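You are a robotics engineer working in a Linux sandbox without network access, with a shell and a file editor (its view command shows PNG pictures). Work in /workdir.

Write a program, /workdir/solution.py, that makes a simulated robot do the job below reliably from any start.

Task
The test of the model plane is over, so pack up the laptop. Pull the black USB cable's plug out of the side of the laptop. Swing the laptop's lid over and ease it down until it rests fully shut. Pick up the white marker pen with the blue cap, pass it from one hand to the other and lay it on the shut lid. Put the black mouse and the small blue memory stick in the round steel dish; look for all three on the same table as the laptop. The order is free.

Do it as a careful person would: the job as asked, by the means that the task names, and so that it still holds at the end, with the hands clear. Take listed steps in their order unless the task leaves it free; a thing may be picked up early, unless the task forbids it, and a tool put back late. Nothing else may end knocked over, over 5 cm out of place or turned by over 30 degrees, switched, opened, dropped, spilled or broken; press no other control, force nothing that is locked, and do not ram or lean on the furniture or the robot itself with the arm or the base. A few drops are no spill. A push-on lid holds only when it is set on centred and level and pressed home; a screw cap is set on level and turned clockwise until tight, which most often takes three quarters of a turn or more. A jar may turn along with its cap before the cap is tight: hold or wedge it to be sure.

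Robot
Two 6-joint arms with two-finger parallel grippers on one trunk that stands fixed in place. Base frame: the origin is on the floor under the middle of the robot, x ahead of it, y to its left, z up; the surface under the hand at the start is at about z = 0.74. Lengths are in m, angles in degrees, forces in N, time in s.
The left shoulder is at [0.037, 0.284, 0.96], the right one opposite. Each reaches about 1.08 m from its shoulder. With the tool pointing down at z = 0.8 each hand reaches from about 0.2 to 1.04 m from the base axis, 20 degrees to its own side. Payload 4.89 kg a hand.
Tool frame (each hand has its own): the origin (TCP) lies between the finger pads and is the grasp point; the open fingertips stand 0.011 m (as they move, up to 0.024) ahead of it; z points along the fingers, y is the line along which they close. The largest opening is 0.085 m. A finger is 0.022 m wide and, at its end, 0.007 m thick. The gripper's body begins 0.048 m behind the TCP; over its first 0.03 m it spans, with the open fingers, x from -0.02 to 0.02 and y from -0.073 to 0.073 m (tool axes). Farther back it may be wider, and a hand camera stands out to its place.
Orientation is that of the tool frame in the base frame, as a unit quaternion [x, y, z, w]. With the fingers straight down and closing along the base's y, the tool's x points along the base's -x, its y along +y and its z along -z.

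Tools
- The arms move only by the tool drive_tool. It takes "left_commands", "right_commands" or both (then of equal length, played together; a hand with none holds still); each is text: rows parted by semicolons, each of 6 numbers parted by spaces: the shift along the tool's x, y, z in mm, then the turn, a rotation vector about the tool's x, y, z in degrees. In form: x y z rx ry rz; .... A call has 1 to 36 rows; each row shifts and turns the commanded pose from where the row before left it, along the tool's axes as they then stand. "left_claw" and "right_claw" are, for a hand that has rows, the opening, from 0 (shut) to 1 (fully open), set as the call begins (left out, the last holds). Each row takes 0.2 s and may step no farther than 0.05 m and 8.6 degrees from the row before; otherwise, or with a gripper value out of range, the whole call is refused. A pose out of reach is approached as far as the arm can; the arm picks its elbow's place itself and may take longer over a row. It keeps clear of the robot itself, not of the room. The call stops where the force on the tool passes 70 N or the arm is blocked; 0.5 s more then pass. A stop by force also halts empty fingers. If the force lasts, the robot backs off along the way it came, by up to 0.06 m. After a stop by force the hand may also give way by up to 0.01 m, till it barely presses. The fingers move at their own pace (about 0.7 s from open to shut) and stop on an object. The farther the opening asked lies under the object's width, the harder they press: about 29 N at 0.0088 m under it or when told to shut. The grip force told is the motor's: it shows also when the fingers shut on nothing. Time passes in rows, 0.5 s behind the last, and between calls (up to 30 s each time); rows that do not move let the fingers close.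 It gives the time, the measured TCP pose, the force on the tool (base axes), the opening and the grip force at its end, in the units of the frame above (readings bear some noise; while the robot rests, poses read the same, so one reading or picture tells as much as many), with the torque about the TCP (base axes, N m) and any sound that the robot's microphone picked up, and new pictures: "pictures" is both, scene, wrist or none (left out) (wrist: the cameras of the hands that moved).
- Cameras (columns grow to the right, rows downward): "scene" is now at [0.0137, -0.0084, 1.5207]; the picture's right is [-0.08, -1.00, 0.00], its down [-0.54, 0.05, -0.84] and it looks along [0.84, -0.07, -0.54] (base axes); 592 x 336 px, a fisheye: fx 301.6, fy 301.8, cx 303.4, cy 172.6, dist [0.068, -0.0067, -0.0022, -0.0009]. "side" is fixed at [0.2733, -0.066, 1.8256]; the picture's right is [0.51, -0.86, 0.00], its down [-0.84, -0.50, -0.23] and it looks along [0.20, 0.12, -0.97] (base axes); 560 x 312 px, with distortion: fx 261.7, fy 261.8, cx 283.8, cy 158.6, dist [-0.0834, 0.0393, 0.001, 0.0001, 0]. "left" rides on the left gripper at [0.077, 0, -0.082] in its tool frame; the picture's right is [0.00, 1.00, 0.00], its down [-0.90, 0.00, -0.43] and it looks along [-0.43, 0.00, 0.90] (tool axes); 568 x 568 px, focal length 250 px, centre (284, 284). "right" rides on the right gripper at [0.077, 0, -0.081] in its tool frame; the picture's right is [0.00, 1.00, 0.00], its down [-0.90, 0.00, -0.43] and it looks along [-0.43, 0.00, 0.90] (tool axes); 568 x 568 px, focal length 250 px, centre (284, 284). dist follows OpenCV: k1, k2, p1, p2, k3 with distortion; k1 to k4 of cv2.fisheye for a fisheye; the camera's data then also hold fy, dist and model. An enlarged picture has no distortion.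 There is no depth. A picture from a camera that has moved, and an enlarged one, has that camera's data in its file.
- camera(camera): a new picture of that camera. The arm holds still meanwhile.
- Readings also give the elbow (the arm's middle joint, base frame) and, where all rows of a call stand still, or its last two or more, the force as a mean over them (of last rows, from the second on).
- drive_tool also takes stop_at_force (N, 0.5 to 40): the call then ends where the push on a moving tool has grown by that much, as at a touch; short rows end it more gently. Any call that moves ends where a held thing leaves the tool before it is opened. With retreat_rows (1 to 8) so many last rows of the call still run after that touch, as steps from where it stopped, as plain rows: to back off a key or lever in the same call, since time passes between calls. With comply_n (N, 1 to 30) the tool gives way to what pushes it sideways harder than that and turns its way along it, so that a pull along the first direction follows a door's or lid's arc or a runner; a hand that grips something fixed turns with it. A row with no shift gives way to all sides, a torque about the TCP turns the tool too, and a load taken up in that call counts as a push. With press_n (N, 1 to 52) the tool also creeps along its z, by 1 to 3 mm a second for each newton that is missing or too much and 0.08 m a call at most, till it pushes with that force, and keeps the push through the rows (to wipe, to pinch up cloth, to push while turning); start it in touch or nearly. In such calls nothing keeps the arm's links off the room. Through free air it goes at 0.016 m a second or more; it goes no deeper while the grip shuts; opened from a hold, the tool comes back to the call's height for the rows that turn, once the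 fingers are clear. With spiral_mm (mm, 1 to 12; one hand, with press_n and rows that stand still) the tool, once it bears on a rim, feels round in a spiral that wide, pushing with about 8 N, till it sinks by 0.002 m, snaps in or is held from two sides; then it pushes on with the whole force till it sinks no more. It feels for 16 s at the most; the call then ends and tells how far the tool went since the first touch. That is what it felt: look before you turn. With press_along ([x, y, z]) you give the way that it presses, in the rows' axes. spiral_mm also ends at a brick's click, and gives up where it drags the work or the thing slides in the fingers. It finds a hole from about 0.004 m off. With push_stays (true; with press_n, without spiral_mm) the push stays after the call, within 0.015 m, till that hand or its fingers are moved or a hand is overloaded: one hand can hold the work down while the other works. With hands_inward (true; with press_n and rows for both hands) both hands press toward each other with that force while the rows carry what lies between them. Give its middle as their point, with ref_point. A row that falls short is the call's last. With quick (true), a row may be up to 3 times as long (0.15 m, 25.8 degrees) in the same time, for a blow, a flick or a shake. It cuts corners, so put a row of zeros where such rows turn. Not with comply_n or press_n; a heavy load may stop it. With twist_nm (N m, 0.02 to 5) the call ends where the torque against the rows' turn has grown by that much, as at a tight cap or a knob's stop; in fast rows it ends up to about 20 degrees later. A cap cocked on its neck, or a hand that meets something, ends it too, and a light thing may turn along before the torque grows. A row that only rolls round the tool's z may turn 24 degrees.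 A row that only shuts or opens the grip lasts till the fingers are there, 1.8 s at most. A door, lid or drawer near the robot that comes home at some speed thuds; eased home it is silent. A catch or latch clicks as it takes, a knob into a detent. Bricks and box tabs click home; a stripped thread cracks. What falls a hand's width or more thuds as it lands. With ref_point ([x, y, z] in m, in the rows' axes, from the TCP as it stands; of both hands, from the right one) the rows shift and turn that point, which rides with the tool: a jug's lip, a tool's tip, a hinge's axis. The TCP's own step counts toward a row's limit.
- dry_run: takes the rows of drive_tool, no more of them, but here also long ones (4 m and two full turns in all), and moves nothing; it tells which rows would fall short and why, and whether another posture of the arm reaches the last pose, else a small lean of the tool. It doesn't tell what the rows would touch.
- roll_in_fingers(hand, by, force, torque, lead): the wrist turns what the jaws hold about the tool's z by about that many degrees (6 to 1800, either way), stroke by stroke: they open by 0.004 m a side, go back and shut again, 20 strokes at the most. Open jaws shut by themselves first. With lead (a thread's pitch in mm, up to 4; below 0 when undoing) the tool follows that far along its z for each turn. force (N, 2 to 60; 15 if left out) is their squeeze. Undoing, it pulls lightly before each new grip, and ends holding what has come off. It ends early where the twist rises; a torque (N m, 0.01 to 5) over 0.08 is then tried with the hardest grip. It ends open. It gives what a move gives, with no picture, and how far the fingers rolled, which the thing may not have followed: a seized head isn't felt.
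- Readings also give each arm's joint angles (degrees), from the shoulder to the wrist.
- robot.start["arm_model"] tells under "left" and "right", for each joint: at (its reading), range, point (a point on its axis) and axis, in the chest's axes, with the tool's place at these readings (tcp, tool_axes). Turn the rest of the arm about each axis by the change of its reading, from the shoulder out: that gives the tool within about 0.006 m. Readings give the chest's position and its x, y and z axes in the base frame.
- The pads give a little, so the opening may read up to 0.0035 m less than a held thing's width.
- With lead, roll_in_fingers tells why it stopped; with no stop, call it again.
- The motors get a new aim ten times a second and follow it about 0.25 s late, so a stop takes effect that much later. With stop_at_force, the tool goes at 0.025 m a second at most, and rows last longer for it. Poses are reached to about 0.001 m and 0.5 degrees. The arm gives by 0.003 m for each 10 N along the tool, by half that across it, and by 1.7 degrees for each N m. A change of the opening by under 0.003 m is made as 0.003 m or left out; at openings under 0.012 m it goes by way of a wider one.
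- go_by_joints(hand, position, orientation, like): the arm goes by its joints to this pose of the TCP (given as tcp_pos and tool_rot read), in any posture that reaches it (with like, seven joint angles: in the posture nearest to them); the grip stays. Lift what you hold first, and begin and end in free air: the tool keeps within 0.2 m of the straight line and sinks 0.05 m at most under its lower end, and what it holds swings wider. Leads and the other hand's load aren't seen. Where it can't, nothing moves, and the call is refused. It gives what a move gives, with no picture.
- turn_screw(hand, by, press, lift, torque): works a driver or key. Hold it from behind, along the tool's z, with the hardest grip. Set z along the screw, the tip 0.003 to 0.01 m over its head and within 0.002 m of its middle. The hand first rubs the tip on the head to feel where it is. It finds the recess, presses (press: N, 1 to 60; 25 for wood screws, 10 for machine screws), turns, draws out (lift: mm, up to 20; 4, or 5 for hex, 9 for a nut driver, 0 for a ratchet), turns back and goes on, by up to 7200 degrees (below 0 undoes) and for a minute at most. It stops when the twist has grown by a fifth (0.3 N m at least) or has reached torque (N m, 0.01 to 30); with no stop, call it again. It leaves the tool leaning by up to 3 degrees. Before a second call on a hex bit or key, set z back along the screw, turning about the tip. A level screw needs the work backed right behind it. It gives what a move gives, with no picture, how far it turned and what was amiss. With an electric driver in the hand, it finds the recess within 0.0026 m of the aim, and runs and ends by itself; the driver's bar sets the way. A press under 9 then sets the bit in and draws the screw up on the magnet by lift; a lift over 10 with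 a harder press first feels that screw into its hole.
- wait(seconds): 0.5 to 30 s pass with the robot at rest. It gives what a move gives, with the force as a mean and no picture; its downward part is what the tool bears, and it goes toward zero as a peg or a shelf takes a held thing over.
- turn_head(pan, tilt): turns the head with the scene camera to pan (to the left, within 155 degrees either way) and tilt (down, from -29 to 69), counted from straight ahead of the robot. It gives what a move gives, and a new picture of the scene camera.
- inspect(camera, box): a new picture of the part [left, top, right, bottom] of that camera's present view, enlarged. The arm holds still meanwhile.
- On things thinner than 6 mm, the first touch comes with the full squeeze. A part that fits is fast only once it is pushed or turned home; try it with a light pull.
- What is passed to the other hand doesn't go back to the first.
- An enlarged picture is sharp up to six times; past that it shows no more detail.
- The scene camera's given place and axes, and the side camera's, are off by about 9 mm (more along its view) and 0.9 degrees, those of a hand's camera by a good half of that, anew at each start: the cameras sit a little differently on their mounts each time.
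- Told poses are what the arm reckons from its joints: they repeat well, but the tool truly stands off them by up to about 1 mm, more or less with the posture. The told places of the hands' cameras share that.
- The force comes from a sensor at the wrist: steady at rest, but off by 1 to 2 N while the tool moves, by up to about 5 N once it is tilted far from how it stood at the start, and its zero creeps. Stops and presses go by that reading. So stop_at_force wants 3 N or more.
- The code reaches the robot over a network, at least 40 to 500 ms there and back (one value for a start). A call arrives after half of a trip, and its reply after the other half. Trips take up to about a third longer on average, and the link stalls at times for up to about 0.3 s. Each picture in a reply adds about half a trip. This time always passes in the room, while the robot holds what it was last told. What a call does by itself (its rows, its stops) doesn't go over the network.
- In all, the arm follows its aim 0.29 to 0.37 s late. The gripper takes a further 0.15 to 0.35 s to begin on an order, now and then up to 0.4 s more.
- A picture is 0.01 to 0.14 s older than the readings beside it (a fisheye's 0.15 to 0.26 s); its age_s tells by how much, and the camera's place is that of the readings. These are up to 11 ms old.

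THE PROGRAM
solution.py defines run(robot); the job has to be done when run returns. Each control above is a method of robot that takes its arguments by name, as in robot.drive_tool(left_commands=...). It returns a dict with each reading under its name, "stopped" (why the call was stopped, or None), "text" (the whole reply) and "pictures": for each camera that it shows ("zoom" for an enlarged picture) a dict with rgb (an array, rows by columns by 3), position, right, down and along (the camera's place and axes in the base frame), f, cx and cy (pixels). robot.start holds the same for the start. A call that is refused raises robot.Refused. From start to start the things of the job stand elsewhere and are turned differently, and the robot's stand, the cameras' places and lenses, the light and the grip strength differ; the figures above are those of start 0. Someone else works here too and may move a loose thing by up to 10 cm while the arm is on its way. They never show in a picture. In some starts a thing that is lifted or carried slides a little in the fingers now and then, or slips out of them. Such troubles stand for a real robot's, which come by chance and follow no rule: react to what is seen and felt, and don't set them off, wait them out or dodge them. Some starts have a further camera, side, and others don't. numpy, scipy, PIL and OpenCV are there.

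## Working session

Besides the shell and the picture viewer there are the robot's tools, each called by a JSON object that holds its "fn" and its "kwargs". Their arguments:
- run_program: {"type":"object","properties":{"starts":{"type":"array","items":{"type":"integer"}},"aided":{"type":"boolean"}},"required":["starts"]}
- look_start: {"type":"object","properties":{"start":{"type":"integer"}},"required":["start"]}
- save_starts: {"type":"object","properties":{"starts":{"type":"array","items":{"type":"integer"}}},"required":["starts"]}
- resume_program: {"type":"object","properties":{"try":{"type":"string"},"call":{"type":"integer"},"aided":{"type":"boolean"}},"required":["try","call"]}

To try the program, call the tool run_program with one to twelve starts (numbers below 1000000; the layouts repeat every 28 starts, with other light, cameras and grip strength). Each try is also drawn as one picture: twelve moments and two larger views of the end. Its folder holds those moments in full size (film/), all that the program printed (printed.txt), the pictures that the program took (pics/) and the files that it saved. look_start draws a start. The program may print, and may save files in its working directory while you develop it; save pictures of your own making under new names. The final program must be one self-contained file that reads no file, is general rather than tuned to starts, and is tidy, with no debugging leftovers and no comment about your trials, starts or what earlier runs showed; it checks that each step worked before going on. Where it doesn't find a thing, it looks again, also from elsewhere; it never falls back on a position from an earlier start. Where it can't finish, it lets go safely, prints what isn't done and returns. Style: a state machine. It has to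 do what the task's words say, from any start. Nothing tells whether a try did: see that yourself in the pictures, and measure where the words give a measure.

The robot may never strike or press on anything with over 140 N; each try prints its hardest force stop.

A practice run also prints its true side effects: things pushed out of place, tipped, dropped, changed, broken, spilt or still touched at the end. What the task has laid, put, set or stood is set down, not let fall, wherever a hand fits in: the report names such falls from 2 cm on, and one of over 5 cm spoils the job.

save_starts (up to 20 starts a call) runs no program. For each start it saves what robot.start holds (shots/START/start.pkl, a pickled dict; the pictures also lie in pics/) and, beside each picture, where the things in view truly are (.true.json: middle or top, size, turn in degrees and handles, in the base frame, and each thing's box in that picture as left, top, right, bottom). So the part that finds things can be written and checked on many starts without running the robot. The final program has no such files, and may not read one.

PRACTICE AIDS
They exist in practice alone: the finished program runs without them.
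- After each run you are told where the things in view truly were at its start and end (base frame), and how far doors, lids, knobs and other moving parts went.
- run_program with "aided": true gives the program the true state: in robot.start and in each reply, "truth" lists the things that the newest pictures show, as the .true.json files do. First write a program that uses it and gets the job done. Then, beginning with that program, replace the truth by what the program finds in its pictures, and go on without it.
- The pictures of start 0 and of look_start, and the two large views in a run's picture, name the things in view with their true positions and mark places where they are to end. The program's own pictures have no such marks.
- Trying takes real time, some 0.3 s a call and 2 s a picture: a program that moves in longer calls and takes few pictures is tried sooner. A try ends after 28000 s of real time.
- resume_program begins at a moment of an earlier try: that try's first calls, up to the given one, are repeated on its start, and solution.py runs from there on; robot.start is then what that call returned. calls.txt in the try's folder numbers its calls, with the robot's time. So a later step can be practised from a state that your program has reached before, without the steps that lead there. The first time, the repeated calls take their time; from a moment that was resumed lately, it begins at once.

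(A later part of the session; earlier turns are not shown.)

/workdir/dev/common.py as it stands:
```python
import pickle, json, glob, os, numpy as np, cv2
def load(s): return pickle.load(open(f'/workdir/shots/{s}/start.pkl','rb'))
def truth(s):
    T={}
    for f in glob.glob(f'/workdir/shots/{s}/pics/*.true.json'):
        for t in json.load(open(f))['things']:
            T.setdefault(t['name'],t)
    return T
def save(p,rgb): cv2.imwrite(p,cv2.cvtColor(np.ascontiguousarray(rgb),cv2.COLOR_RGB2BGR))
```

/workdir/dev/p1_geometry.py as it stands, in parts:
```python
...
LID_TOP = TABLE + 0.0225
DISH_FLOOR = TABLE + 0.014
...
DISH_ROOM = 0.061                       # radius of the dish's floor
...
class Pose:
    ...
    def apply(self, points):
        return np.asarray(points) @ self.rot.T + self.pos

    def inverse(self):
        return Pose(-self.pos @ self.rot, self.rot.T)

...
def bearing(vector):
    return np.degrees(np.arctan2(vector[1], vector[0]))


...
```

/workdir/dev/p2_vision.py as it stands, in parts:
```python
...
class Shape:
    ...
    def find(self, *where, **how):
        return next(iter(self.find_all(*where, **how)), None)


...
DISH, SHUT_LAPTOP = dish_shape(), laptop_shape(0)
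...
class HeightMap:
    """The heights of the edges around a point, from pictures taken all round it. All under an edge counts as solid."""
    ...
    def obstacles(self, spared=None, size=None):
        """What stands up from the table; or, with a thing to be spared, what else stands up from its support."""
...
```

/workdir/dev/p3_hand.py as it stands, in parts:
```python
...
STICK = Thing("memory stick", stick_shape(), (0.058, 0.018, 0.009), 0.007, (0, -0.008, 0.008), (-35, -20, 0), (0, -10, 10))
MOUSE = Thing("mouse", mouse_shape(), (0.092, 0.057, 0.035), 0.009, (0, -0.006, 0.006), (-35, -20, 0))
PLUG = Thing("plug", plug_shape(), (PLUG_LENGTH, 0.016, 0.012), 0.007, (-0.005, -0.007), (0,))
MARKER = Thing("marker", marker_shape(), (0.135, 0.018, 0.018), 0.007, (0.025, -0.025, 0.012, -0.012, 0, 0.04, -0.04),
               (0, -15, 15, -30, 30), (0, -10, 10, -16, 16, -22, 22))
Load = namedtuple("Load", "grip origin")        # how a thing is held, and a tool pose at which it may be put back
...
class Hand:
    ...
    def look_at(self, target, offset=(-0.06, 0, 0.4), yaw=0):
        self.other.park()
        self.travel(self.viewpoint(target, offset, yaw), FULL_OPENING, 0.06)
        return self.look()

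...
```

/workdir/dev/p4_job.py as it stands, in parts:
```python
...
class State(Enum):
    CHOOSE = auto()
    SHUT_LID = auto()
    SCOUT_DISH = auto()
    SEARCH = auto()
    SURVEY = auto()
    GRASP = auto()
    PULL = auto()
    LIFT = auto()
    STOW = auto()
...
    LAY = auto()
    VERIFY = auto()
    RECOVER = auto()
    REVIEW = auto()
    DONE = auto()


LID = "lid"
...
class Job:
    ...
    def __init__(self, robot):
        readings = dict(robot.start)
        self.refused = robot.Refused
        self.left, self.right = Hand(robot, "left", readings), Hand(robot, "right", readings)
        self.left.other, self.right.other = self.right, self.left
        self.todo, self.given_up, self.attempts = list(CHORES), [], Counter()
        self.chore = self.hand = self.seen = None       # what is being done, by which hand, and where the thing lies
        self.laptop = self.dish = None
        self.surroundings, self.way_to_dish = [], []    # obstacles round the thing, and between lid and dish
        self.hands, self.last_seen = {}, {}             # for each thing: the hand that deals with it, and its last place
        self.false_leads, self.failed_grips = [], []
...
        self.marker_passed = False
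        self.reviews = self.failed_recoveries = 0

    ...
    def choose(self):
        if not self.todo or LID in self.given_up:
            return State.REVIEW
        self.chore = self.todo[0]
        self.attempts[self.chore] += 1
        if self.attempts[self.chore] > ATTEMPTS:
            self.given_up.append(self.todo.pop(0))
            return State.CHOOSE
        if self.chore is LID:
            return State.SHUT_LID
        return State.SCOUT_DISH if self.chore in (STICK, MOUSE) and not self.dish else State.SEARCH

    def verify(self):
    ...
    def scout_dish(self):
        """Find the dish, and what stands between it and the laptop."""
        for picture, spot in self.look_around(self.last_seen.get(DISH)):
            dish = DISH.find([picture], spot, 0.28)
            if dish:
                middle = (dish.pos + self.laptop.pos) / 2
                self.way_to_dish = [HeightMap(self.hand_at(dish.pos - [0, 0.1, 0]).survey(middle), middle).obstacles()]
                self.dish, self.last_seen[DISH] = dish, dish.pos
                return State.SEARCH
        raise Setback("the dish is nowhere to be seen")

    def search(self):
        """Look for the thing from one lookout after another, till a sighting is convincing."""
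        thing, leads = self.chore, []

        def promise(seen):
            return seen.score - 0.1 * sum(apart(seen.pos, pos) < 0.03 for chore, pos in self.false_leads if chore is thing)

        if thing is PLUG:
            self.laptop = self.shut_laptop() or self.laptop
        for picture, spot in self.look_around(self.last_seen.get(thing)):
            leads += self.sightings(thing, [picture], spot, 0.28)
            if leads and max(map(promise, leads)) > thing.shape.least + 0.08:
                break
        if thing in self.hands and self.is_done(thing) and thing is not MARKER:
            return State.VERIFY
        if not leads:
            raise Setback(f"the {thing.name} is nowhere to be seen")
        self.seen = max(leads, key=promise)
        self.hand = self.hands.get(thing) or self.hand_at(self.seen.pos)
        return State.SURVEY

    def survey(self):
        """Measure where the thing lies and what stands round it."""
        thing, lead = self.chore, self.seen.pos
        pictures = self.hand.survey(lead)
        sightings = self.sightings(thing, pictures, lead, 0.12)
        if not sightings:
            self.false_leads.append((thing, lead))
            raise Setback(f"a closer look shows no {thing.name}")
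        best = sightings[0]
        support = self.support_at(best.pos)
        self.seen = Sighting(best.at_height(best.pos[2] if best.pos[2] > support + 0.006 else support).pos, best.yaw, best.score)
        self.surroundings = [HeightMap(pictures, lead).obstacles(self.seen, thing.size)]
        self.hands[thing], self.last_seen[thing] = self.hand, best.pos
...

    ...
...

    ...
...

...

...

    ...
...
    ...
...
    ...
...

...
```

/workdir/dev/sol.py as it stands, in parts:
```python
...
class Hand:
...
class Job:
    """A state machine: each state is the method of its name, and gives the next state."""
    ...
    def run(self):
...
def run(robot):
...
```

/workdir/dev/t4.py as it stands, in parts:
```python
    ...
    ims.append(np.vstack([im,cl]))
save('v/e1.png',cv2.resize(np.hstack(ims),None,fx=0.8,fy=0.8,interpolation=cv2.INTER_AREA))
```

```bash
        return State.GRASP

    def grasp(self):
        thing, hand, seen = self.chore, self.hand, self.seen
        flips = [Pose(np.zeros(3), turn(UP, yaw)) for yaw in ((0,) if thing is PLUG else (0, 180))]
        flip, grip = min(itertools.product(flips, thing.grips), key=lambda way: self.grip_cost(seen @ way[0], way[1]))
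        hand.travel(self.lead_in(seen @ flip, grip)[0].shifted(0.04 * UP), grip.opening)

        now = thing.shape.refine([hand.look()], np.append(seen.pos, seen.yaw))
        if now.score < 0.7 * seen.score or apart(now.pos, seen.pos) > 0.007 or abs(now.yaw - seen.yaw) > 8:
            raise Setback(f"the {thing.name} no longer lies where it was")
        lead_in = self.lead_in(now @ flip, grip)
        if hand.feel(*lead_in) < 0.004:
            hand.set_opening(0)
            if hand.holds(thing):
                hand.load = Load(grip, lead_in[-1])
                return State.PULL if thing is PLUG else State.LIFT
        self.failed_grips.append(grip)
        raise Setback(f"the fingers did not get hold of the {thing.name}")

    def pull(self):
        """One hand holds the laptop down while the other draws the plug straight out and lays it on the table."""
        hand, helper = self.hand, self.hand.other
        hand.load = None
        spot = self.laptop @ Pose([0.03, 0.06 * helper.side, LID_TOP - TABLE + tip_lead(0)], tool_axes(90 * hand.side))
        helper.travel(spot.shifted(0.015 * UP), 0)
        helper.feel(spot.shifted(-0.004 * UP))
        helper.drive([helper.aim] * 5, press_n=12, push_stays=True)
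        hand.feel(hand.aim.shifted(-0.03 * self.seen.rot[:, 0]), force=40)
        helper.aim = helper.pose
        helper.park()
        hand.let_go()
        return State.VERIFY

    def lift(self):
        """Raise the thing a little, draw it out from under or beside anything, and bring it over the lid."""
        hand, grip = self.hand, self.hand.load.grip
        raised = hand.aim.shifted(0.012 * UP)

        def cost(shift):
            on_the_way = max(crowding(self.surroundings, hand.parts(raised.shifted(share * shift), hand.opening), 0.006)
                             for share in (0.33, 0.67, 1))
            return on_the_way + crowding(self.surroundings, [hand.load_balls(raised.shifted(shift))], 0.005) + 0.03 * np.linalg.norm(shift)

        shift = min((length * heading(yaw) for length in (0, 0.01, 0.02, 0.035, 0.05) for yaw in range(0, 360, 30)), key=cost)
        hand.move(raised, raised.shifted(shift), step=0.008)
        over_lid = self.laptop.apply([0, 0 if grip.thing is MARKER else 0.07 * hand.side, 0])
        middle = (hand.aim @ grip.pose().inverse()).pos
        self.carry(hand, hand.aim.shifted(over_lid - middle), LID_TOP, self.surroundings)
        if grip.thing is not MARKER:
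            return State.STOW
        return State.LAY if self.marker_passed else State.PASS

    def stow(self):
        """Carry the thing over the dish, see that the dish is still there, and set the thing down in it."""
        hand = self.hand
        for _ in range(4):
            goal = self.place_in_dish(hand)
            self.carry(hand, goal, DISH_RIM, self.way_to_dish)
            dish = DISH.find([hand.look()], self.dish.pos, 0.14)
            if not dish:
                hand.move(hand.within_reach(hand.aim.shifted(0.12 * UP)), step=0.025)
                dish = DISH.find([hand.look()], self.dish.pos, 0.25)
            if not dish:
                break
            shift, self.dish, self.last_seen[DISH] = apart(dish.pos, self.dish.pos), dish, dish.pos
            if shift < 0.006:
                self.set_down(hand, self.place_in_dish(hand))
                return State.VERIFY
        self.dish = None
        raise Setback("the dish is not where it was")

    def pass_(self):
        """Low over the lid, one hand holds the marker out aslant; the other looks at it and takes the free end."""
        giver, taker = self.hand, self.hand.other
        held = giver.load.grip
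        shown = Pose([*self.laptop.pos[:2], LID_TOP + 0.036], np.eye(3))
        slant = Pose([0, 0, 0.009], turn([1, 0, 0], -45 * giver.side - held.roll)) @ Pose([0, 0, -0.009], np.eye(3))
        giver.move(shown @ slant @ held.pose(), step=0.02)

        def offer(frame, grip):
            return frame @ Pose([0, 0, 0.009], turn([1, 0, 0], 45 * giver.side)) @ Pose([0, 0, -0.009], np.eye(3)) @ grip.pose()

        def backed_off(pose, distance):
            return pose.shifted(distance * unit(UP + [0, taker.side, 0]))

        def choose_grip(frame):
            obstacle = Body(np.vstack(giver.parts(giver.pose, giver.opening)))
            grips = [Grip(MARKER, along, pitch, 0, 0.04, abs(along) + 0.001 * abs(pitch))
                     for along in np.arange(-0.055, 0.056, 0.005) for pitch in (0, -15, 15)]
            return min(grips, key=lambda grip: grip.dislike + 20 * crowding([obstacle], taker.parts(offer(frame, grip), 0.04), 0.018))

        taker.travel(backed_off(offer(shown, choose_grip(shown)), 0.08), FULL_OPENING)
        plane = shown @ Pose([0, 0, 0.009], turn([1, 0, 0], 45 * giver.side))
        seen = MARKER.shape.find([taker.look()], (0, 0), 0.08, (-0.009,), [*range(-40, 41, 5), *range(140, 221, 5)], plane, 0.1)
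        if seen:
            askew = Pose([*seen.pos[:2], 0], turn(UP, (seen.yaw + 90) % 180 - 90))
            shown = plane @ askew @ plane.inverse() @ shown
        grip = choose_grip(shown)
        goal = offer(shown, grip)
        taker.move(backed_off(goal, 0.08), backed_off(goal, 0.03), opening=grip.opening)
        if taker.feel(goal) > 0.005:
            raise Setback("the other hand was held up on its way to the marker")
        taker.set_opening(0)
        if not (taker.holds(MARKER) and giver.holds(MARKER)):
            raise Setback("the hands did not both get hold of the marker")
        taker.load = Load(grip, self.place_on_lid(grip))
        self.hand = self.hands[MARKER] = taker
        self.marker_passed = True
        giver.let_go(-giver.pose.rot[:, 2])
        giver.park()
        return State.LAY

    def lay(self):
        hand = self.hand
        goal = self.place_on_lid(hand.load.grip)
        hand.move(goal.shifted(0.025 * UP), step=0.02)
        self.set_down(hand, goal)
        return State.VERIFY

    # Looking

    def hand_at(self, point):
        return self.left if point[1] > 0 else self.right

    def look_around(self, first):
        """Pictures of the table, each with the spot that it is of, beginning with a likely one."""
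        spots = [self.laptop.pos + [x, y, 0] for x, y in LOOKOUTS]
        for spot in spots if first is None else [first] + spots:
            yield self.hand_at(spot).look_at(spot), spot

    def find_laptop(self):
        """The laptop and its lid's angle, seen from high above."""
        for spot in ((0.5, 0.1), (0.5, -0.15), (0.5, 0.35), (0.7, 0.1)):
            hand = self.hand_at(spot)
            hand.other.move(hand.other.aim.at_height(max(hand.other.aim.pos[2], 1.08)), tolerance=0.03)
            picture = hand.look_at(spot, (-0.12, 0, 0.52))
            for angle, shape in {**OPEN_LAPTOPS, 0: SHUT_LAPTOP}.items():
                laptop = shape.find([picture], spot, 0.25)
                if laptop:
                    return laptop, angle
        if self.laptop:
            return self.laptop, 110
        raise Setback("the laptop is nowhere to be seen")

    def shut_laptop(self):
        return SHUT_LAPTOP.find([self.hand_at(self.laptop.pos).look_at(self.laptop.pos)], self.laptop.pos, 0.15)

    def on_lid(self, point):
        return (np.abs(self.laptop.inverse().apply(point)[:2]) < LAPTOP_HALF).all()

    def in_dish(self, point):
        return self.dish is not None and apart(point, self.dish.pos) < DISH_ROOM

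    def support_at(self, point):
        return LID_TOP if self.on_lid(point) else DISH_FLOOR if self.in_dish(point) else TABLE

    def in_socket(self, plug):
        """Whether this plug points into a side of the laptop and is not yet clear of it."""
        local = self.laptop.inverse() @ plug
        gap = abs(local.pos[1]) - LAPTOP_HALF[1] - PLUG_LENGTH / 2
        return abs(local.pos[0]) < LAPTOP_HALF[0] and -0.012 < gap < 0.016 and -np.sign(local.pos[1]) * local.rot[1, 0] > 0.95

    def sightings(self, thing, pictures, around, reach):
        """Where the thing may be, the likeliest place first."""
        if thing is PLUG:
            middles = [(self.laptop.apply([0, side * (LAPTOP_HALF[1] + 0.01), 0]), self.laptop.yaw - 90 * side) for side in (1, -1)]
            return [seen for middle, yaw in middles if apart(middle, around) < reach + LAPTOP_HALF[0]
                    for seen in PLUG.shape.find_all(pictures, middle, LAPTOP_HALF[0], yaws=[yaw]) if self.in_socket(seen)]
        found = thing.shape.find_all(pictures, around, reach, (TABLE, LID_TOP))
        if thing is STICK:
            caps = [marker.apply([0.043, 0, 0]) for marker in MARKER.shape.find_all(pictures, around, reach + 0.03)]
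            found = [seen for seen in found if all(apart(seen.pos, cap) > 0.025 for cap in caps)]
        return found

    def is_done(self, chore):
        """Whether the pictures show the chore's outcome; a second view is taken before the answer is no."""
        if chore is LID:
            laptop = self.shut_laptop()
            self.laptop = laptop or self.laptop
            return laptop is not None
        hand = self.hands[chore]
        for offset, yaw in (((-0.04, 0, 0.31), 0), ((-0.04, 0.1 * hand.side, 0.31), -40 * hand.side)):
            if chore is PLUG:
                picture = hand.look_at(self.last_seen[PLUG], offset, yaw)
                self.laptop = SHUT_LAPTOP.find([picture], self.laptop.pos, 0.12) or self.laptop
                done = not self.sightings(PLUG, [picture], self.last_seen[PLUG], 0.05)
            elif chore is MARKER:
                seen = MARKER.shape.find([hand.look_at(self.laptop.pos, offset, yaw)], self.laptop.pos, 0.2, (LID_TOP,))
                done = self.marker_passed and seen and all(self.on_lid(seen.apply([x, 0, 0])) for x in (-0.06, 0.06))
            else:
                picture = hand.look_at(self.last_seen[DISH], offset, yaw)
                self.dish = DISH.find([picture], self.last_seen[DISH], 0.2) or self.dish
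                seen = self.dish and chore.shape.find([picture], self.dish.pos, DISH_ROOM, (DISH_FLOOR,), leniency=0.15)
                done = seen and self.in_dish(seen.pos)
                if done:
                    self.stowed[chore] = self.dish.inverse() @ seen
            if done:
                return True
        return False

    # Planning and handling

    def lead_in(self, frame, grip):
        """The last two poses on the way to a grip."""
        goal = frame @ grip.pose()
        return goal.shifted(-0.02 * frame.rot @ grip.approach()), goal

    def grip_cost(self, frame, grip):
        hand, poses = self.hand, self.lead_in(frame, grip)
        cost = grip.dislike + 100 * hand.overreach(poses[-1]) + 0.0002 * abs(hand.posture(poses[-1]).twist)
        cost += 0.1 * sum((grip.along == failed.along) + (grip.pitch == failed.pitch)
                          for failed in self.failed_grips if failed.thing is grip.thing)
        if grip.thing in (STICK, MOUSE):
            cost += 30 * min(hand.overreach(goal) for goal in self.places_in_dish(hand, grip))
        return cost + 100 * max(crowding(self.surroundings, hand.parts(pose, grip.opening), 0.006) for pose in poses)

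    def places_in_dish(self, hand, grip):
        """Tool poses that lay the thing to one side of the dish's middle, the easiest to reach first."""
        inward = bearing(hand.shoulder - self.dish.pos) - 16 * hand.side
        aside = DISH_ROOM - grip.thing.size[1] / 2 - 0.016
        return [Pose([*self.dish.pos[:2], DISH_FLOOR], turn(UP, inward + change)) @ Pose([0.005, side * aside, 0], np.eye(3)) @ grip.pose()
                for change in (0, 20, -20, 40, -40) for side in (1, -1)]

    def place_in_dish(self, hand):
        others = [Body(placed(thing.balls, self.dish @ pose)) for thing, pose in self.stowed.items() if thing is not hand.load.grip.thing]
        return min(self.places_in_dish(hand, hand.load.grip), key=lambda goal: round(
            10 * hand.overreach(goal) + crowding(others, [hand.load_balls(goal), hand.parts(goal, hand.opening)[0]], 0), 2))

    def place_on_lid(self, grip):
        return self.laptop.at_height(LID_TOP) @ grip._replace(roll=0).pose()

    def carry(self, hand, goal, floor, obstacles):
        """Take the load to above the goal, 2 cm over the floor or as much higher as the obstacles ask."""
        for height in np.arange(floor + 0.02 + hand.load.grip.pose().pos[2], FREE_HEIGHT, 0.005):
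            start, end = hand.aim.at_height(height), hand.within_reach(goal.at_height(height))
            if not any(crowding(obstacles, hand.parts(pose, hand.opening) + [hand.load_balls(pose)], 0.012)
                       for pose in hand.way(start, end, 0.01)[2:]):
                break
        hand.move(start, end, step=0.025)

    def set_down(self, hand, goal):
        """Lower the load till it is felt to rest, and let go of it."""
        hand.feel(goal.shifted(0.025 * UP), goal.shifted(-0.005 * UP))
        if hand.pose.pos[2] - goal.pos[2] > 0.02:
            raise Setback("the thing met something on its way down")
        self.last_seen[hand.load.grip.thing] = goal.pos
        hand.let_go()

    def put_back(self, hand):
        origin = hand.load.origin
        try:
            self.carry(hand, origin, DISH_RIM, self.surroundings + self.way_to_dish)
        finally:
            self.last_seen[hand.load.grip.thing] = hand.pose.pos
            hand.feel(hand.aim.at_height(TABLE))
            hand.let_go()


def run(robot):
    Job(robot).run()
E
sed -i 's/    PASS = auto()/    HAND_OVER = auto()/; s/State\.PASS/State.HAND_OVER/; s/def pass_(self)/def hand_over(self)/; s/        self.marker_passed = False/        self.stowed = {}                                # how things lie in the dish\n        self.marker_passed = False/' p4_job.py
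cat > devtail.py <<'E'


# ---- dev only
import pickle, time, traceback
class Spy:
    def __init__(s, robot): s.r=robot; s.start=robot.start; s.Refused=robot.Refused; s.log=[('start',{},robot.start)]; s.notes=[]
    def __getattr__(s, name):
        def call(**k):
            rep=getattr(s.r,name)(**k); keep=dict(rep)
            keep['pictures']={c:{**p,'rgb':cv2.imencode('.png',p['rgb'])[1]} for c,p in (rep.get('pictures') or {}).items()}
            s.log.append((name,k,keep))
            heard=[l for l in rep['text'].split('\n') if 'heard' in l]
            if heard: s.notes.append('   %d %s'%(len(s.log)-1,heard))
            if name=='drive_tool':
                h='left' if 'left_commands' in k else 'right'
                s.notes.append('   %d %s t%.0f p%s F%s w%.4f %s %s'%(len(s.log)-1,h[0],rep['t'],rep[h+'_tcp_pos'],rep[h+'_ft_force'],rep[h+'_gripper_width'],'G' if 'stop_at_force' in k else '',(rep['stopped'] or '')[:160]))
            return rep
        return call
def run(robot):
    spy=Spy(robot); job=Job(spy); line=[]
    def wrap(name):
        f=getattr(job,name)
        def g():
            spy.notes.append('%s call %d'%(name,len(spy.log)-1))
            try: return f()
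            except Setback as e: spy.notes.append('  SETBACK %s'%e); raise
            finally:
                if name in('search','survey') and job.seen: spy.notes.append('  seen %s %s %.0f s%.2f'%(job.chore.name,np.round(job.seen.pos,4),job.seen.yaw,job.seen.score))
                if name=='grasp' and job.hand.load: spy.notes.append('  grip %s'%(job.hand.load.grip[1:],))
                if name in('verify','stow','scout_dish'): spy.notes.append('  laptop %s %.1f s%.2f dish %s'%(np.round(job.laptop.pos,4),job.laptop.yaw,job.laptop.score,job.dish and np.round(job.dish.pos,4)))
        setattr(job,name,g)
    for st in State:
        if st is not State.DONE: wrap(st.name.lower())
    try: job.run()
    finally:
        pickle.dump(spy.log,open('log.pkl','wb')); open('notes.txt','w').write('\n'.join(spy.notes)+'\n')
E
cat > build.py <<'E'
import sys
parts=[open('/workdir/dev/'+f).read().strip('\n') for f in('p1_geometry.py','p2_vision.py','p3_hand.py','p4_job.py')]
src='\n\n\n'.join(parts)+'\n'
open('/workdir/dev/sol.py','w').write(src)
if 'dev' in sys.argv: src+=open('/workdir/dev/devtail.py').read()
if len(sys.argv)>1: open('/workdir/solution.py','w').write(src)
E
python3 build.py dev && python3 -c "
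import time; t=time.time()
import sol; print(time.time()-t, len(sol.MARKER.grips))
for th in (sol.STICK,sol.MOUSE,sol.PLUG,sol.MARKER): g=th.grips[0]; print(g[1:], g.pose().pos)
g=sol.MARKER.grips[5]; print(g[1:],g.pose().pos)
"; python3 -m pyflakes sol.py 2>&1 | head; wc sol.py
```

```text
0.7934708595275879 245
(0, -35, 0, 0.032, 0.0) [0.00940965 0.         0.02780093]
(0, -35, 0, 0.075, 0.0) [0.00676043 0.         0.02636746]
(-0.005, 0, 0, 0.03, 0.0) [-0.005       0.          0.02595398]
(0.025, 0, 0, 0.032, 0.0) [0.025      0.         0.02638523]
(0.025, 0, -22, 0.0278, 0.22) [0.025      0.00808935 0.02902184]
python3.13: No module named pyflakes
 1164  6583 58136 sol.py
```

```bash
cd /workdir/dev; python3 - <<'E'
s=open('p4_job.py').read()
s=s.replace('''        if self.chore is LID:
            return State.SHUT_LID
        return State.SCOUT_DISH if self.chore in (STICK, MOUSE) and not self.dish else State.SEARCH
''','''        return State.SHUT_LID if self.chore is LID else State.SEARCH
''')
s=s.replace('''HeightMap(self.hand_at(dish.pos - [0, 0.1, 0]).survey(middle), middle).obstacles()]
                self.dish, self.last_seen[DISH] = dish, dish.pos
                return State.SEARCH''','''HeightMap(self.hand.survey(middle), middle).obstacles()]
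                self.dish, self.last_seen[DISH] = dish, dish.pos
                return State.GRASP''')
s=s.replace('''        self.hands[thing], self.last_seen[thing] = self.hand, best.pos
        return State.GRASP''','''        self.hands[thing], self.last_seen[thing] = self.hand, best.pos
        return State.SCOUT_DISH if thing in (STICK, MOUSE) and not self.dish else State.GRASP''')
s=s.replace('''        if thing in self.hands and self.is_done(thing) and thing is not MARKER:
            return State.VERIFY
''','')
s=s.replace('''        if thing is PLUG:
            self.laptop = self.shut_laptop() or self.laptop
''','''        if thing in self.handled and thing is not MARKER and self.is_done(thing):
            return State.VERIFY
        if thing is PLUG:
            self.laptop = self.shut_laptop() or self.laptop
''')
s=s.replace('''                hand.load = Load(grip, lead_in[-1])
''','''                hand.load = Load(grip, lead_in[-1])
                self.handled.add(thing)
''')
s=s.replace('''        self.false_leads, self.failed_grips = [], []''','''        self.false_leads, self.failed_grips, self.handled = [], [], set()''')
s=s.replace("    SCOUT_DISH = auto()\n    SEARCH = auto()\n    SURVEY = auto()\n","    SEARCH = auto()\n    SURVEY = auto()\n    SCOUT_DISH = auto()\n")
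a=s.index('    def is_done'); b=s.index('    # Planning and handling')
s=s[:a]+'''    def is_done(self, chore):
        """Whether the pictures show the chore's outcome; a second view is taken before the answer is no."""
        if chore is LID:
            laptop = self.shut_laptop()
            self.laptop = laptop or self.laptop
            return laptop is not None
        check = {PLUG: self.plug_is_out, MARKER: self.marker_is_on_lid}.get(chore, self.is_in_dish)
        hand = self.hands[chore]
        return any(check(chore, hand, np.array([-0.06, aside * hand.side, 0.31])) for aside in (0.0, 0.1))

    def plug_is_out(self, plug, hand, offset):
        picture = hand.look_at(self.last_seen[plug], offset)
        self.laptop = SHUT_LAPTOP.find([picture], self.laptop.pos, 0.12) or self.laptop
        return not self.sightings(plug, [picture], self.last_seen[plug], 0.05)

    def marker_is_on_lid(self, marker, hand, offset):
        seen = marker.shape.find([hand.look_at(self.laptop.pos, offset)], self.laptop.pos, 0.2, (LID_TOP,))
        return self.marker_passed and seen and all(self.on_lid(seen.apply([end, 0, 0])) for end in (-0.06, 0.06))

    def is_in_dish(self, thing, hand, offset):
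        picture = hand.look_at(self.last_seen[DISH], offset, self.yaw_at_dish(hand))
        self.dish = DISH.find([picture], self.last_seen[DISH], 0.2) or self.dish
        seen = self.dish and thing.shape.find([picture], self.dish.pos, DISH_ROOM, (DISH_FLOOR,), leniency=0.15)
        if seen and self.in_dish(seen.pos):
            self.stowed[thing] = self.dish.inverse() @ seen
            return True
        return False

'''+s[b:]
s=s.replace('''    def places_in_dish(self, hand, grip):
        """Tool poses that lay the thing to one side of the dish's middle, the easiest to reach first."""
        inward = bearing(hand.shoulder - self.dish.pos) - 16 * hand.side
''','''    def yaw_at_dish(self, hand):
        """The yaw, with the camera on the far side, at which the arm reaches farthest toward the dish."""
        return bearing(hand.shoulder - self.last_seen[DISH]) - 16 * hand.side

    def places_in_dish(self, hand, grip):
        """Tool poses that lay the thing to one side of the dish's middle, the easiest to reach first."""
        inward = self.yaw_at_dish(hand)
''')
open('p4_job.py','w').write(s)
E
python3 build.py dev; python3 -c "import sol"
```

```text
(no output)
```

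{"fn": "run_program", "kwargs": {"starts": [0]}}

```text
start 0: the program ran to its end; ended at 419 s after 203 calls; force stops 0; side effects: none; picture: runs/006_start0/film.png
truly, at the start (base frame, m): large data plug middle [0.53, -0.073, 0.748], turned -6.0 degrees; laptop lid middle [0.621, 0.089, 0.859], turned to 108.1 degrees (shut 0.0, open 130.0); marker pen middle [0.47, 0.3, 0.749], turned -180.0 degrees; laptop middle [0.48, 0.104, 0.747], turned 84.0 degrees; wireless mouse middle [0.436, -0.191, 0.758], turned 69.0 degrees; dish top [0.91, -0.065, 0.754], turned 90.0 degrees; usb stick middle [0.4, -0.29, 0.744], turned 90.0 degrees; steel parts dish middle [0.91, -0.065, 0.761], turned 90.0 degrees; right mouse button middle [0.454, -0.172, 0.764], slid to -0.0 (shut 0.0, open 0.001); mouse wheel middle [0.446, -0.166, 0.761], turned to -0.0 degrees (shut 0.0, open 360.0); left mouse button middle [0.435, -0.165, 0.764], slid to -0.0 (shut 0.0, open 0.001); servo power cable middle [0.521, -0.172, 0.747]; usb data cable middle [0.532, -0.175, 0.746]; small data plug middle [0.612, -0.229, 0.754], turned -159.0 degrees; cross servo horn middle [0.57, -0.208, 0.742], turned 112.0 degrees; white jumper wire middle [0.547, -0.15, 0.741]
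truly, at the end (base frame, m): large data plug middle [0.527, -0.096, 0.745], turned -7.0 degrees; laptop lid middle [0.48, 0.104, 0.76], turned to -0.0 degrees (shut 0.0, open 130.0); marker pen middle [0.47, 0.099, 0.77], turned 175.0 degrees; laptop middle [0.48, 0.104, 0.747], turned 84.0 degrees; wireless mouse middle [0.906, -0.049, 0.772], turned -145.0 degrees; dish top [0.91, -0.065, 0.754], turned 90.0 degrees; usb stick middle [0.932, -0.094, 0.758], turned 39.0 degrees; steel parts dish middle [0.91, -0.065, 0.761], turned 90.0 degrees; hot glue gun plug middle [0.422, 0.65, 0.818], turned 90.0 degrees; soldering station plug middle [0.422, 0.4, 0.818], turned 90.0 degrees; hot glue gun cord middle [0.494, 0.634, 0.748]; soldering iron middle [0.615, 0.52, 0.785], turned -180.0 degrees; rudder middle [0.715, -0.541, 0.834], turned to 0.0 degrees (shut 0.0, open 30.0); left aileron middle [0.507, -0.415, 0.768], turned to -0.0 degrees (shut 0.0, open 30.0); short flat screwdriver middle [0.412, -0.441, 0.747], turned 98.0 degrees; short cross-head screwdriver middle [0.422, -0.435, 0.747], turned 98.0 degrees
truly, parts that move: laptop lid turns from 0 (shut) to 130 (open) degrees: 108.1 at the start, -0 to 108.1 on the way, -0 at the end; right mouse button slides from 0 (shut) to 1 (open) mm: -0 at the start, -0 to -0 on the way, -0 at the end; mouse wheel turns from 0 (shut) to 360 (open) degrees: -0 at the start, -0 to -0 on the way, -0 at the end; left mouse button slides from 0 (shut) to 1 (open) mm: -0 at the start, -0 to -0 on the way, -0 at the end; left aileron turns from 0 (shut) to 30 (open) degrees: -0 at the start, -0 to -0 on the way, -0 at the end; rudder turns from 0 (shut) to 30 (open) degrees: 0 at the start, 0 to 0 on the way, 0 at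 the end; left elevator turns from 0 (shut) to 30 (open) degrees: -0 at the start, -0 to -0 on the way, -0 at the end; multimeter dial turns from -60 (shut) to 60 (open) degrees: -60 at the start, -60 to -60 on the way, -60 at the end
The laptop is packed up.
```

View /workdir/runs/006_start0/film.png

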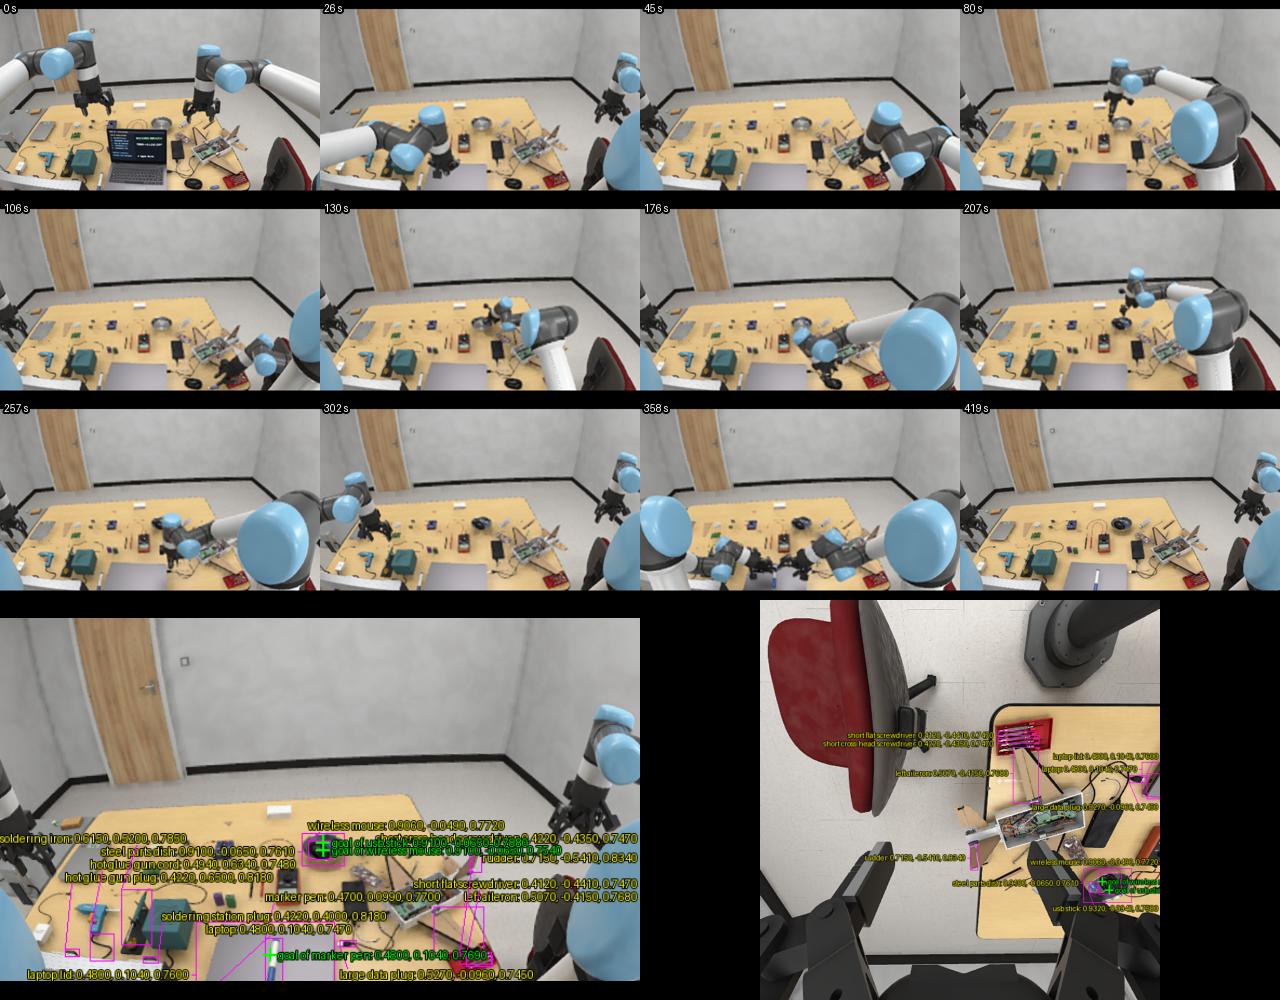

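```bash
cd /workdir; grep -v "^   [0-9]* [lr] .*w0.08[45][0-9]  $" runs/006_start0/notes.txt | cut -c1-150
```

```text
choose call 0
shut_lid call 0
   5 l t11 p[0.7326, 0.0813, 1.0802] F[-0.1, 0.2, -0.3] w0.0000  
   6 l t19 p[0.409, 0.1129, 0.8106] F[1.6, 0.5, -0.1] w0.0000  
   7 l t21 p[0.4044, 0.1137, 0.8001] F[0.2, 0.3, 1.0] w0.0000  
   8 l t23 p[0.4047, 0.1134, 0.7862] F[-0.6, 1.2, 1.3] w0.0000 G stopped in row 8 (left hand): the force on the tool changed by as much as was asked; 
   9 l t24 p[0.4044, 0.1136, 0.8359] F[0.8, 0.9, -0.5] w0.0000  
verify call 9
   10 l t26 p[0.4041, 0.1135, 0.9605] F[-0.3, 0.7, -0.9] w0.0000  
  laptop [0.4872 0.1028 0.74  ] -5.9 s0.89 dish None
choose call 12
search call 12
  seen memory stick [ 0.4016 -0.2893  0.7625] 90 s0.87
survey call 15
  seen memory stick [ 0.4007 -0.2912  0.74  ] 90 s0.91
scout_dish call 33
  laptop [0.4872 0.1028 0.74  ] -5.9 s0.89 dish [ 0.9102 -0.066   0.74  ]
grasp call 55
   56 r t106 p[0.4003, -0.3003, 0.8288] F[0.2, -0.1, -1.6] w0.0323  
   58 r t112 p[0.4007, -0.3038, 0.7691] F[-0.2, -0.1, -1.3] w0.0323 G 
   59 r t113 p[0.4007, -0.3038, 0.7691] F[-0.2, 0.1, -1.4] w0.0180  
  grip (0, -35, 0, 0.032, 0.0)
lift call 59
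   60 r t115 p[0.4009, -0.3039, 0.7808] F[0.3, 0.3, -2.5] w0.0180  
   61 r t119 p[0.4785, 0.0229, 0.815] F[0.0, 0.0, -1.5] w0.0180  
stow call 61
   62 r t124 p[0.9208, -0.1026, 0.8349] F[-0.5, 0.0, -0.8] w0.0180  
   64 r t129 p[0.9212, -0.1026, 0.7829] F[-0.7, 0.0, 0.5] w0.0180 G stopped in row 21 (right hand): the force on the tool changed by as much as was as
   65 r t130 p[0.9212, -0.1026, 0.7829] F[-0.6, 0.2, -0.4] w0.0269  
   66 r t132 p[0.9211, -0.1025, 0.8321] F[-0.4, 0.3, -1.1] w0.0269  
  laptop [0.4872 0.1028 0.74  ] -5.9 s0.89 dish [ 0.9102 -0.066   0.74  ]
verify call 66
   67 r t134 p[0.9212, -0.1024, 0.9591] F[-0.5, -0.1, -0.9] w0.0269  
  laptop [0.4872 0.1028 0.74  ] -5.9 s0.89 dish [ 0.91   -0.0647  0.74  ]
choose call 69
search call 69
  seen mouse [ 0.436  -0.1907  0.74  ] 68 s0.95
survey call 71
  seen mouse [ 0.4367 -0.191   0.74  ] 68 s0.93
grasp call 89
   90 r t176 p[0.4389, -0.1844, 0.8259] F[1.3, -0.6, 1.8] w0.0751  
   92 r t181 p[0.4398, -0.1817, 0.7667] F[1.1, -0.6, 2.0] w0.0751 G 
   93 r t183 p[0.4401, -0.1819, 0.7675] F[1.0, 0.1, 5.0] w0.0537  
  grip (0, -35, 0, 0.075, 0.0)
lift call 93
   94 r t185 p[0.4402, -0.1822, 0.779] F[0.5, 0.0, 4.4] w0.0445  
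   95 r t189 p[0.4815, 0.0385, 0.8092] F[1.2, -0.6, 1.2] w0.0445  
stow call 95
   96 r t196 p[0.8905, -0.0601, 0.8326] F[-0.8, -0.1, -1.1] w0.0445  
   98 r t201 p[0.8907, -0.0609, 0.7933] F[-0.6, 0.0, -1.0] w0.0445 G stopped in row 17 (right hand): the force on the tool changed by as much as was a
   99 r t202 p[0.8906, -0.0609, 0.7942] F[-0.9, 0.2, -0.2] w0.0530  
   100 r t204 p[0.8907, -0.061, 0.8437] F[-0.5, -0.1, -0.9] w0.0530  
  laptop [0.4872 0.1028 0.74  ] -5.9 s0.89 dish [ 0.9105 -0.0655  0.74  ]
verify call 100
   101 r t206 p[0.891, -0.0604, 0.9605] F[-1.0, 0.0, -0.5] w0.0530  
  laptop [0.4872 0.1028 0.74  ] -5.9 s0.89 dish [ 0.91   -0.0645  0.74  ]
choose call 103
search call 103
  seen plug [ 0.5298 -0.0721  0.74  ] 84 s0.95
survey call 109
  seen plug [ 0.5302 -0.074   0.74  ] 84 s0.94
grasp call 127
   128 r t257 p[0.5298, -0.0809, 0.8263] F[0.0, -0.4, 0.4] w0.0299  
   130 r t262 p[0.5299, -0.0799, 0.7657] F[-0.1, -0.5, 0.7] w0.0299 G 
   131 r t264 p[0.5296, -0.08, 0.7657] F[-1.3, -0.8, 1.0] w0.0160  
  grip (-0.007, 0, 0, 0.03, 0.008)
pull call 131
   132 l t269 p[0.5238, 0.1581, 0.8024] F[0.1, 0.2, -0.5] w0.0000  
   133 l t271 p[0.5234, 0.1587, 0.7861] F[0.8, -0.2, 1.3] w0.0000 G stopped in row 7 (left hand): the force on the tool changed by as much as was aske
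   134 l t273 p[0.5233, 0.1587, 0.786] F[-1.7, 0.8, 11.3] w0.0000  
   135 ['heard: pop']
   135 r t276 p[0.5267, -0.1097, 0.7663] F[-0.5, 0.1, 0.3] w0.0160 G 
   136 l t278 p[0.5238, 0.1585, 0.9563] F[0.7, 0.5, -0.9] w0.0000  
   138 r t283 p[0.5266, -0.1095, 0.7662] F[-0.8, 0.3, 0.6] w0.0248  
   139 r t285 p[0.5263, -0.1097, 0.8151] F[-0.5, -0.6, -0.1] w0.0248  
verify call 139
   140 r t287 p[0.5258, -0.1095, 0.9597] F[-0.2, -0.2, 0.6] w0.0248  
  laptop [0.4811 0.1039 0.74  ] -5.4 s0.90 dish [ 0.91   -0.0645  0.74  ]
choose call 142
search call 142
  seen marker [0.4769 0.3007 0.74  ] 180 s0.88
survey call 149
  seen marker [0.4683 0.2982 0.74  ] 180 s0.92
grasp call 167
   168 l t340 p[0.4935, 0.2983, 0.8266] F[0.5, 0.0, -0.3] w0.0316  
   170 l t345 p[0.4963, 0.2981, 0.7658] F[1.0, 0.1, 0.2] w0.0316 G 
   171 l t347 p[0.4963, 0.2981, 0.7658] F[1.3, 0.4, 0.5] w0.0167  
  grip (0.025, 0, 0, 0.032, 0.0)
lift call 171
   172 l t349 p[0.5136, 0.2882, 0.7774] F[0.4, -0.2, 0.6] w0.0167  
   173 l t352 p[0.5065, 0.1048, 0.8084] F[0.1, 0.1, -0.1] w0.0167  
hand_over call 173
   174 l t354 p[0.5062, 0.1166, 0.8194] F[-0.7, -1.0, -1.6] w0.0167  
   177 r t361 p[0.4549, 0.07, 0.8401] F[0.2, -0.2, -1.5] w0.0405  
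   178 r t364 p[0.4551, 0.0907, 0.8191] F[0.1, 0.0, -1.8] w0.0405 G 
   179 r t365 p[0.4549, 0.0908, 0.8192] F[0.1, 0.3, -0.8] w0.0177  
   180 l t367 p[0.5061, 0.1161, 0.8191] F[-0.6, -0.9, -1.1] w0.0255  
   181 l t368 p[0.5063, 0.152, 0.8546] F[-0.7, -0.8, -1.6] w0.0255  
   182 l t370 p[0.5062, 0.1522, 0.9595] F[-1.1, -1.0, -1.7] w0.0252  
lay call 183
   184 r t376 p[0.4461, 0.107, 0.8139] F[-0.2, -0.8, 0.3] w0.0177  
   185 r t378 p[0.4466, 0.1065, 0.7919] F[-0.2, -0.1, 1.2] w0.0177 G stopped in row 11 (right hand): the force on the tool changed by as much as was a
   186 r t380 p[0.4465, 0.1065, 0.7919] F[-0.5, -0.4, 0.3] w0.0265  
   187 r t382 p[0.4463, 0.1067, 0.8414] F[-0.1, 0.0, -0.1] w0.0265  
verify call 187
   188 r t383 p[0.4452, 0.1067, 0.9597] F[0.1, -0.2, 0.4] w0.0265  
  laptop [0.4811 0.1039 0.74  ] -5.4 s0.90 dish [ 0.91   -0.0645  0.74  ]
choose call 190
review call 190
```

```bash
cd /workdir; grep -n -A4 "claw 0 w 0.05\|claw 0 w 0.04" runs/005_start*/printed.txt | cut -c1-260; cat > dev/rep.py <<'E'
from common import *
import sys,time
from sol import *
def getlog(run):
    L=pickle.load(open(glob.glob(f'/workdir/runs/{run}*/log.pkl')[0],'rb'))
    for n,k,r in L[1:]:
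        for p in r['pictures'].values(): p['rgb']=cv2.imdecode(p['rgb'],1)
    return L
class Done(BaseException): pass
class Fake:
    class Refused(Exception): pass
    def __init__(s,L,upto=None): s.L=L; s.i=0; s.start=L[0][2]; s.upto=upto or len(L)-1
    def __getattr__(s,name):
        def call(**k):
            if s.i>=s.upto: raise Done
            s.i+=1; n,_,r=s.L[s.i]
            assert n==name,(s.i,n,name)
            return r
        return call
def replay(run,upto=None):
    f=Fake(getlog(run),upto); job=Job(f); pics={}
    look=Hand.look
    def spy(h): p=look(h); pics[f.i]=p; return p
    Hand.look=spy
    try: job.run()
    except Done: pass
    finally: Hand.look=look
    return job,pics
def outline(p):
    im=np.uint8((p.rgb/255)**0.6*255); c,_=cv2.findContours(p.clear,cv2.RETR_LIST,cv2.CHAIN_APPROX_NONE); cv2.drawContours(im,c,-1,(255,0,0)); return im
def classes(p):
    k=lambda n:p.colours[n][...,0][...,None]
    return np.uint8(np.clip(k('wood')*[200,160,0]+k('blue')*[0,0,255]+k('dark')*[120,0,0]+k('grey')*[0,110,0]+k('white')*[255,145,255],0,255))
def show(H): return cv2.applyColorMap(np.uint8(np.clip((H-0.74)/0.16,0,1)*255),cv2.COLORMAP_TURBO)[...,::-1]
E
cd dev; python3 - <<'E'
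from rep import *
import cProfile,pstats
pr=cProfile.Profile(); pr.enable()
job,P=replay('006')
pr.disable(); pstats.Stats(pr).sort_stats('cumtime').print_stats(22)
save('v/e1.png',np.hstack([outline(P[i]) for i in(91,97,176)]))
E
```

```text
runs/005_start26/printed.txt:63:right t 137.6 claw 0 w 0.0571 29.6 F [1.7, 0.4, -0.9] T [0.0, 0.17, 0.13] [ 0.4842 -0.1963  0.7669]
runs/005_start26/printed.txt-64-right t 139.5 at [ 0.484  -0.1963  0.8361] err [-0.1 -0.3 -0.4] 0.12 F [1.6, 1.0, -2.1] w 0.0571 29.7 q3,6 [141.8, 107.9] [   0.269   -6.2   -108.023] []
runs/005_start26/printed.txt-65-{'name': 'wireless mouse', 'centre': [0.486, -0.19, 0.827], 'size': [0.092, 0.057, 0.035], 'yaw': 68.0, 'tilt': 0, 'foot_top_z': [0.81, 0.845]}
runs/005_start26/printed.txt-66-posture (np.float64(0.7668495925937358), np.float64(8.133594675479651), np.float64(-154.80796852803033))
runs/005_start26/printed.txt-67-right t 144.9 at [ 0.9936 -0.0809  0.8304] err [ 0.1  0.5 -0.1] 0.21 F [0.7, 1.1, -0.9] w 0.0571 29.7 q3,6 [40.4, 154.8] [   0.767    8.136 -154.765] []
--
runs/005_start8/printed.txt:63:right t 167.6 claw 0 w 0.0568 37.5 F [1.5, 0.2, 3.2] T [0.03, 0.27, 0.13] [ 0.484  -0.1961  0.7674]
runs/005_start8/printed.txt-64-right t 169.8 at [ 0.4834 -0.1959  0.8367] err [-0.7  0.1  0.2] 0.17 F [2.1, -0.4, -1.3] w 0.0568 37.3 q3,6 [141.8, 107.8] [   0.269   -6.203 -107.711] []
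runs/005_start8/printed.txt-65-{'name': 'wireless mouse', 'centre': [0.485, -0.19, 0.827], 'size': [0.092, 0.057, 0.035], 'yaw': 69.0, 'tilt': 0, 'foot_top_z': [0.809, 0.844]}
runs/005_start8/printed.txt-66-posture (np.float64(0.813637576624014), np.float64(8.620813113989454), np.float64(-155.24195886310636))
runs/005_start8/printed.txt-67-right t 176.5 at [ 1.0373 -0.0687  0.8282] err [-0.2 -1.3 -2.3] 0.21 F [2.0, 0.6, -1.2] w 0.0568 37.4 q3,6 [11.6, 155.3] [   0.813    8.518 -155.217] []
The laptop is packed up.
         3654842 function calls (3642969 primitive calls) in 49.452 seconds

   Ordered by: cumulative time
   List reduced from 600 to 22 due to restriction <22>

   ncalls  tottime  percall  cumtime  percall filename:lineno(function)
        1    0.000    0.000   49.452   49.452 /workdir/dev/rep.py:20(replay)
        1    0.001    0.001   48.890   48.890 /workdir/dev/sol.py:779(run)
        4    0.007    0.002   38.312    9.578 /workdir/dev/sol.py:889(survey)
        5    0.090    0.018   18.942    3.788 /workdir/dev/sol.py:436(__init__)
      315    2.249    0.007   12.919    0.041 /workdir/dev/sol.py:453(agreement)
        5    0.004    0.001   11.437    2.287 /workdir/dev/sol.py:724(survey)
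       35    0.010    0.000   11.155    0.319 /workdir/dev/sol.py:334(find_all)
     1081    0.203    0.000   11.054    0.010 /workdir/dev/sol.py:299(scores)
        2    0.567    0.283    9.307    4.653 /workdir/dev/sol.py:229(calibrate)
    10106    0.295    0.000    9.065    0.001 /workdir/dev/sol.py:203(sample)
       89    0.016    0.000    9.031    0.101 /workdir/dev/sol.py:319(refine)
       12    0.000    0.000    8.546    0.712 /workdir/dev/sol.py:1066(sightings)
       18    0.010    0.001    6.816    0.379 /workdir/dev/sol.py:210(corner_features)
       18    6.762    0.376    6.762    0.376 {method 'detectAndCompute' of 'cv2.Feature2D' objects}
        5    0.096    0.019    5.016    1.003 /workdir/dev/sol.py:483(obstacles)
        1    0.001    0.001    4.974    4.974 /workdir/dev/sol.py:857(scout_dish)
     2835    4.928    0.002    4.928    0.002 {warpPerspective}
    10178    4.793    0.000    4.793    0.000 /workdir/dev/sol.py:164(project)
       45    0.535    0.012    4.269    0.095 /workdir/dev/sol.py:469(edge_cells)
    67628    3.410    0.000    3.410    0.000 {method 'reduce' of 'numpy.ufunc' objects}
        5    3.048    0.610    3.048    0.610 {built-in method scipy.ndimage._nd_image.euclidean_feature_transform}
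```

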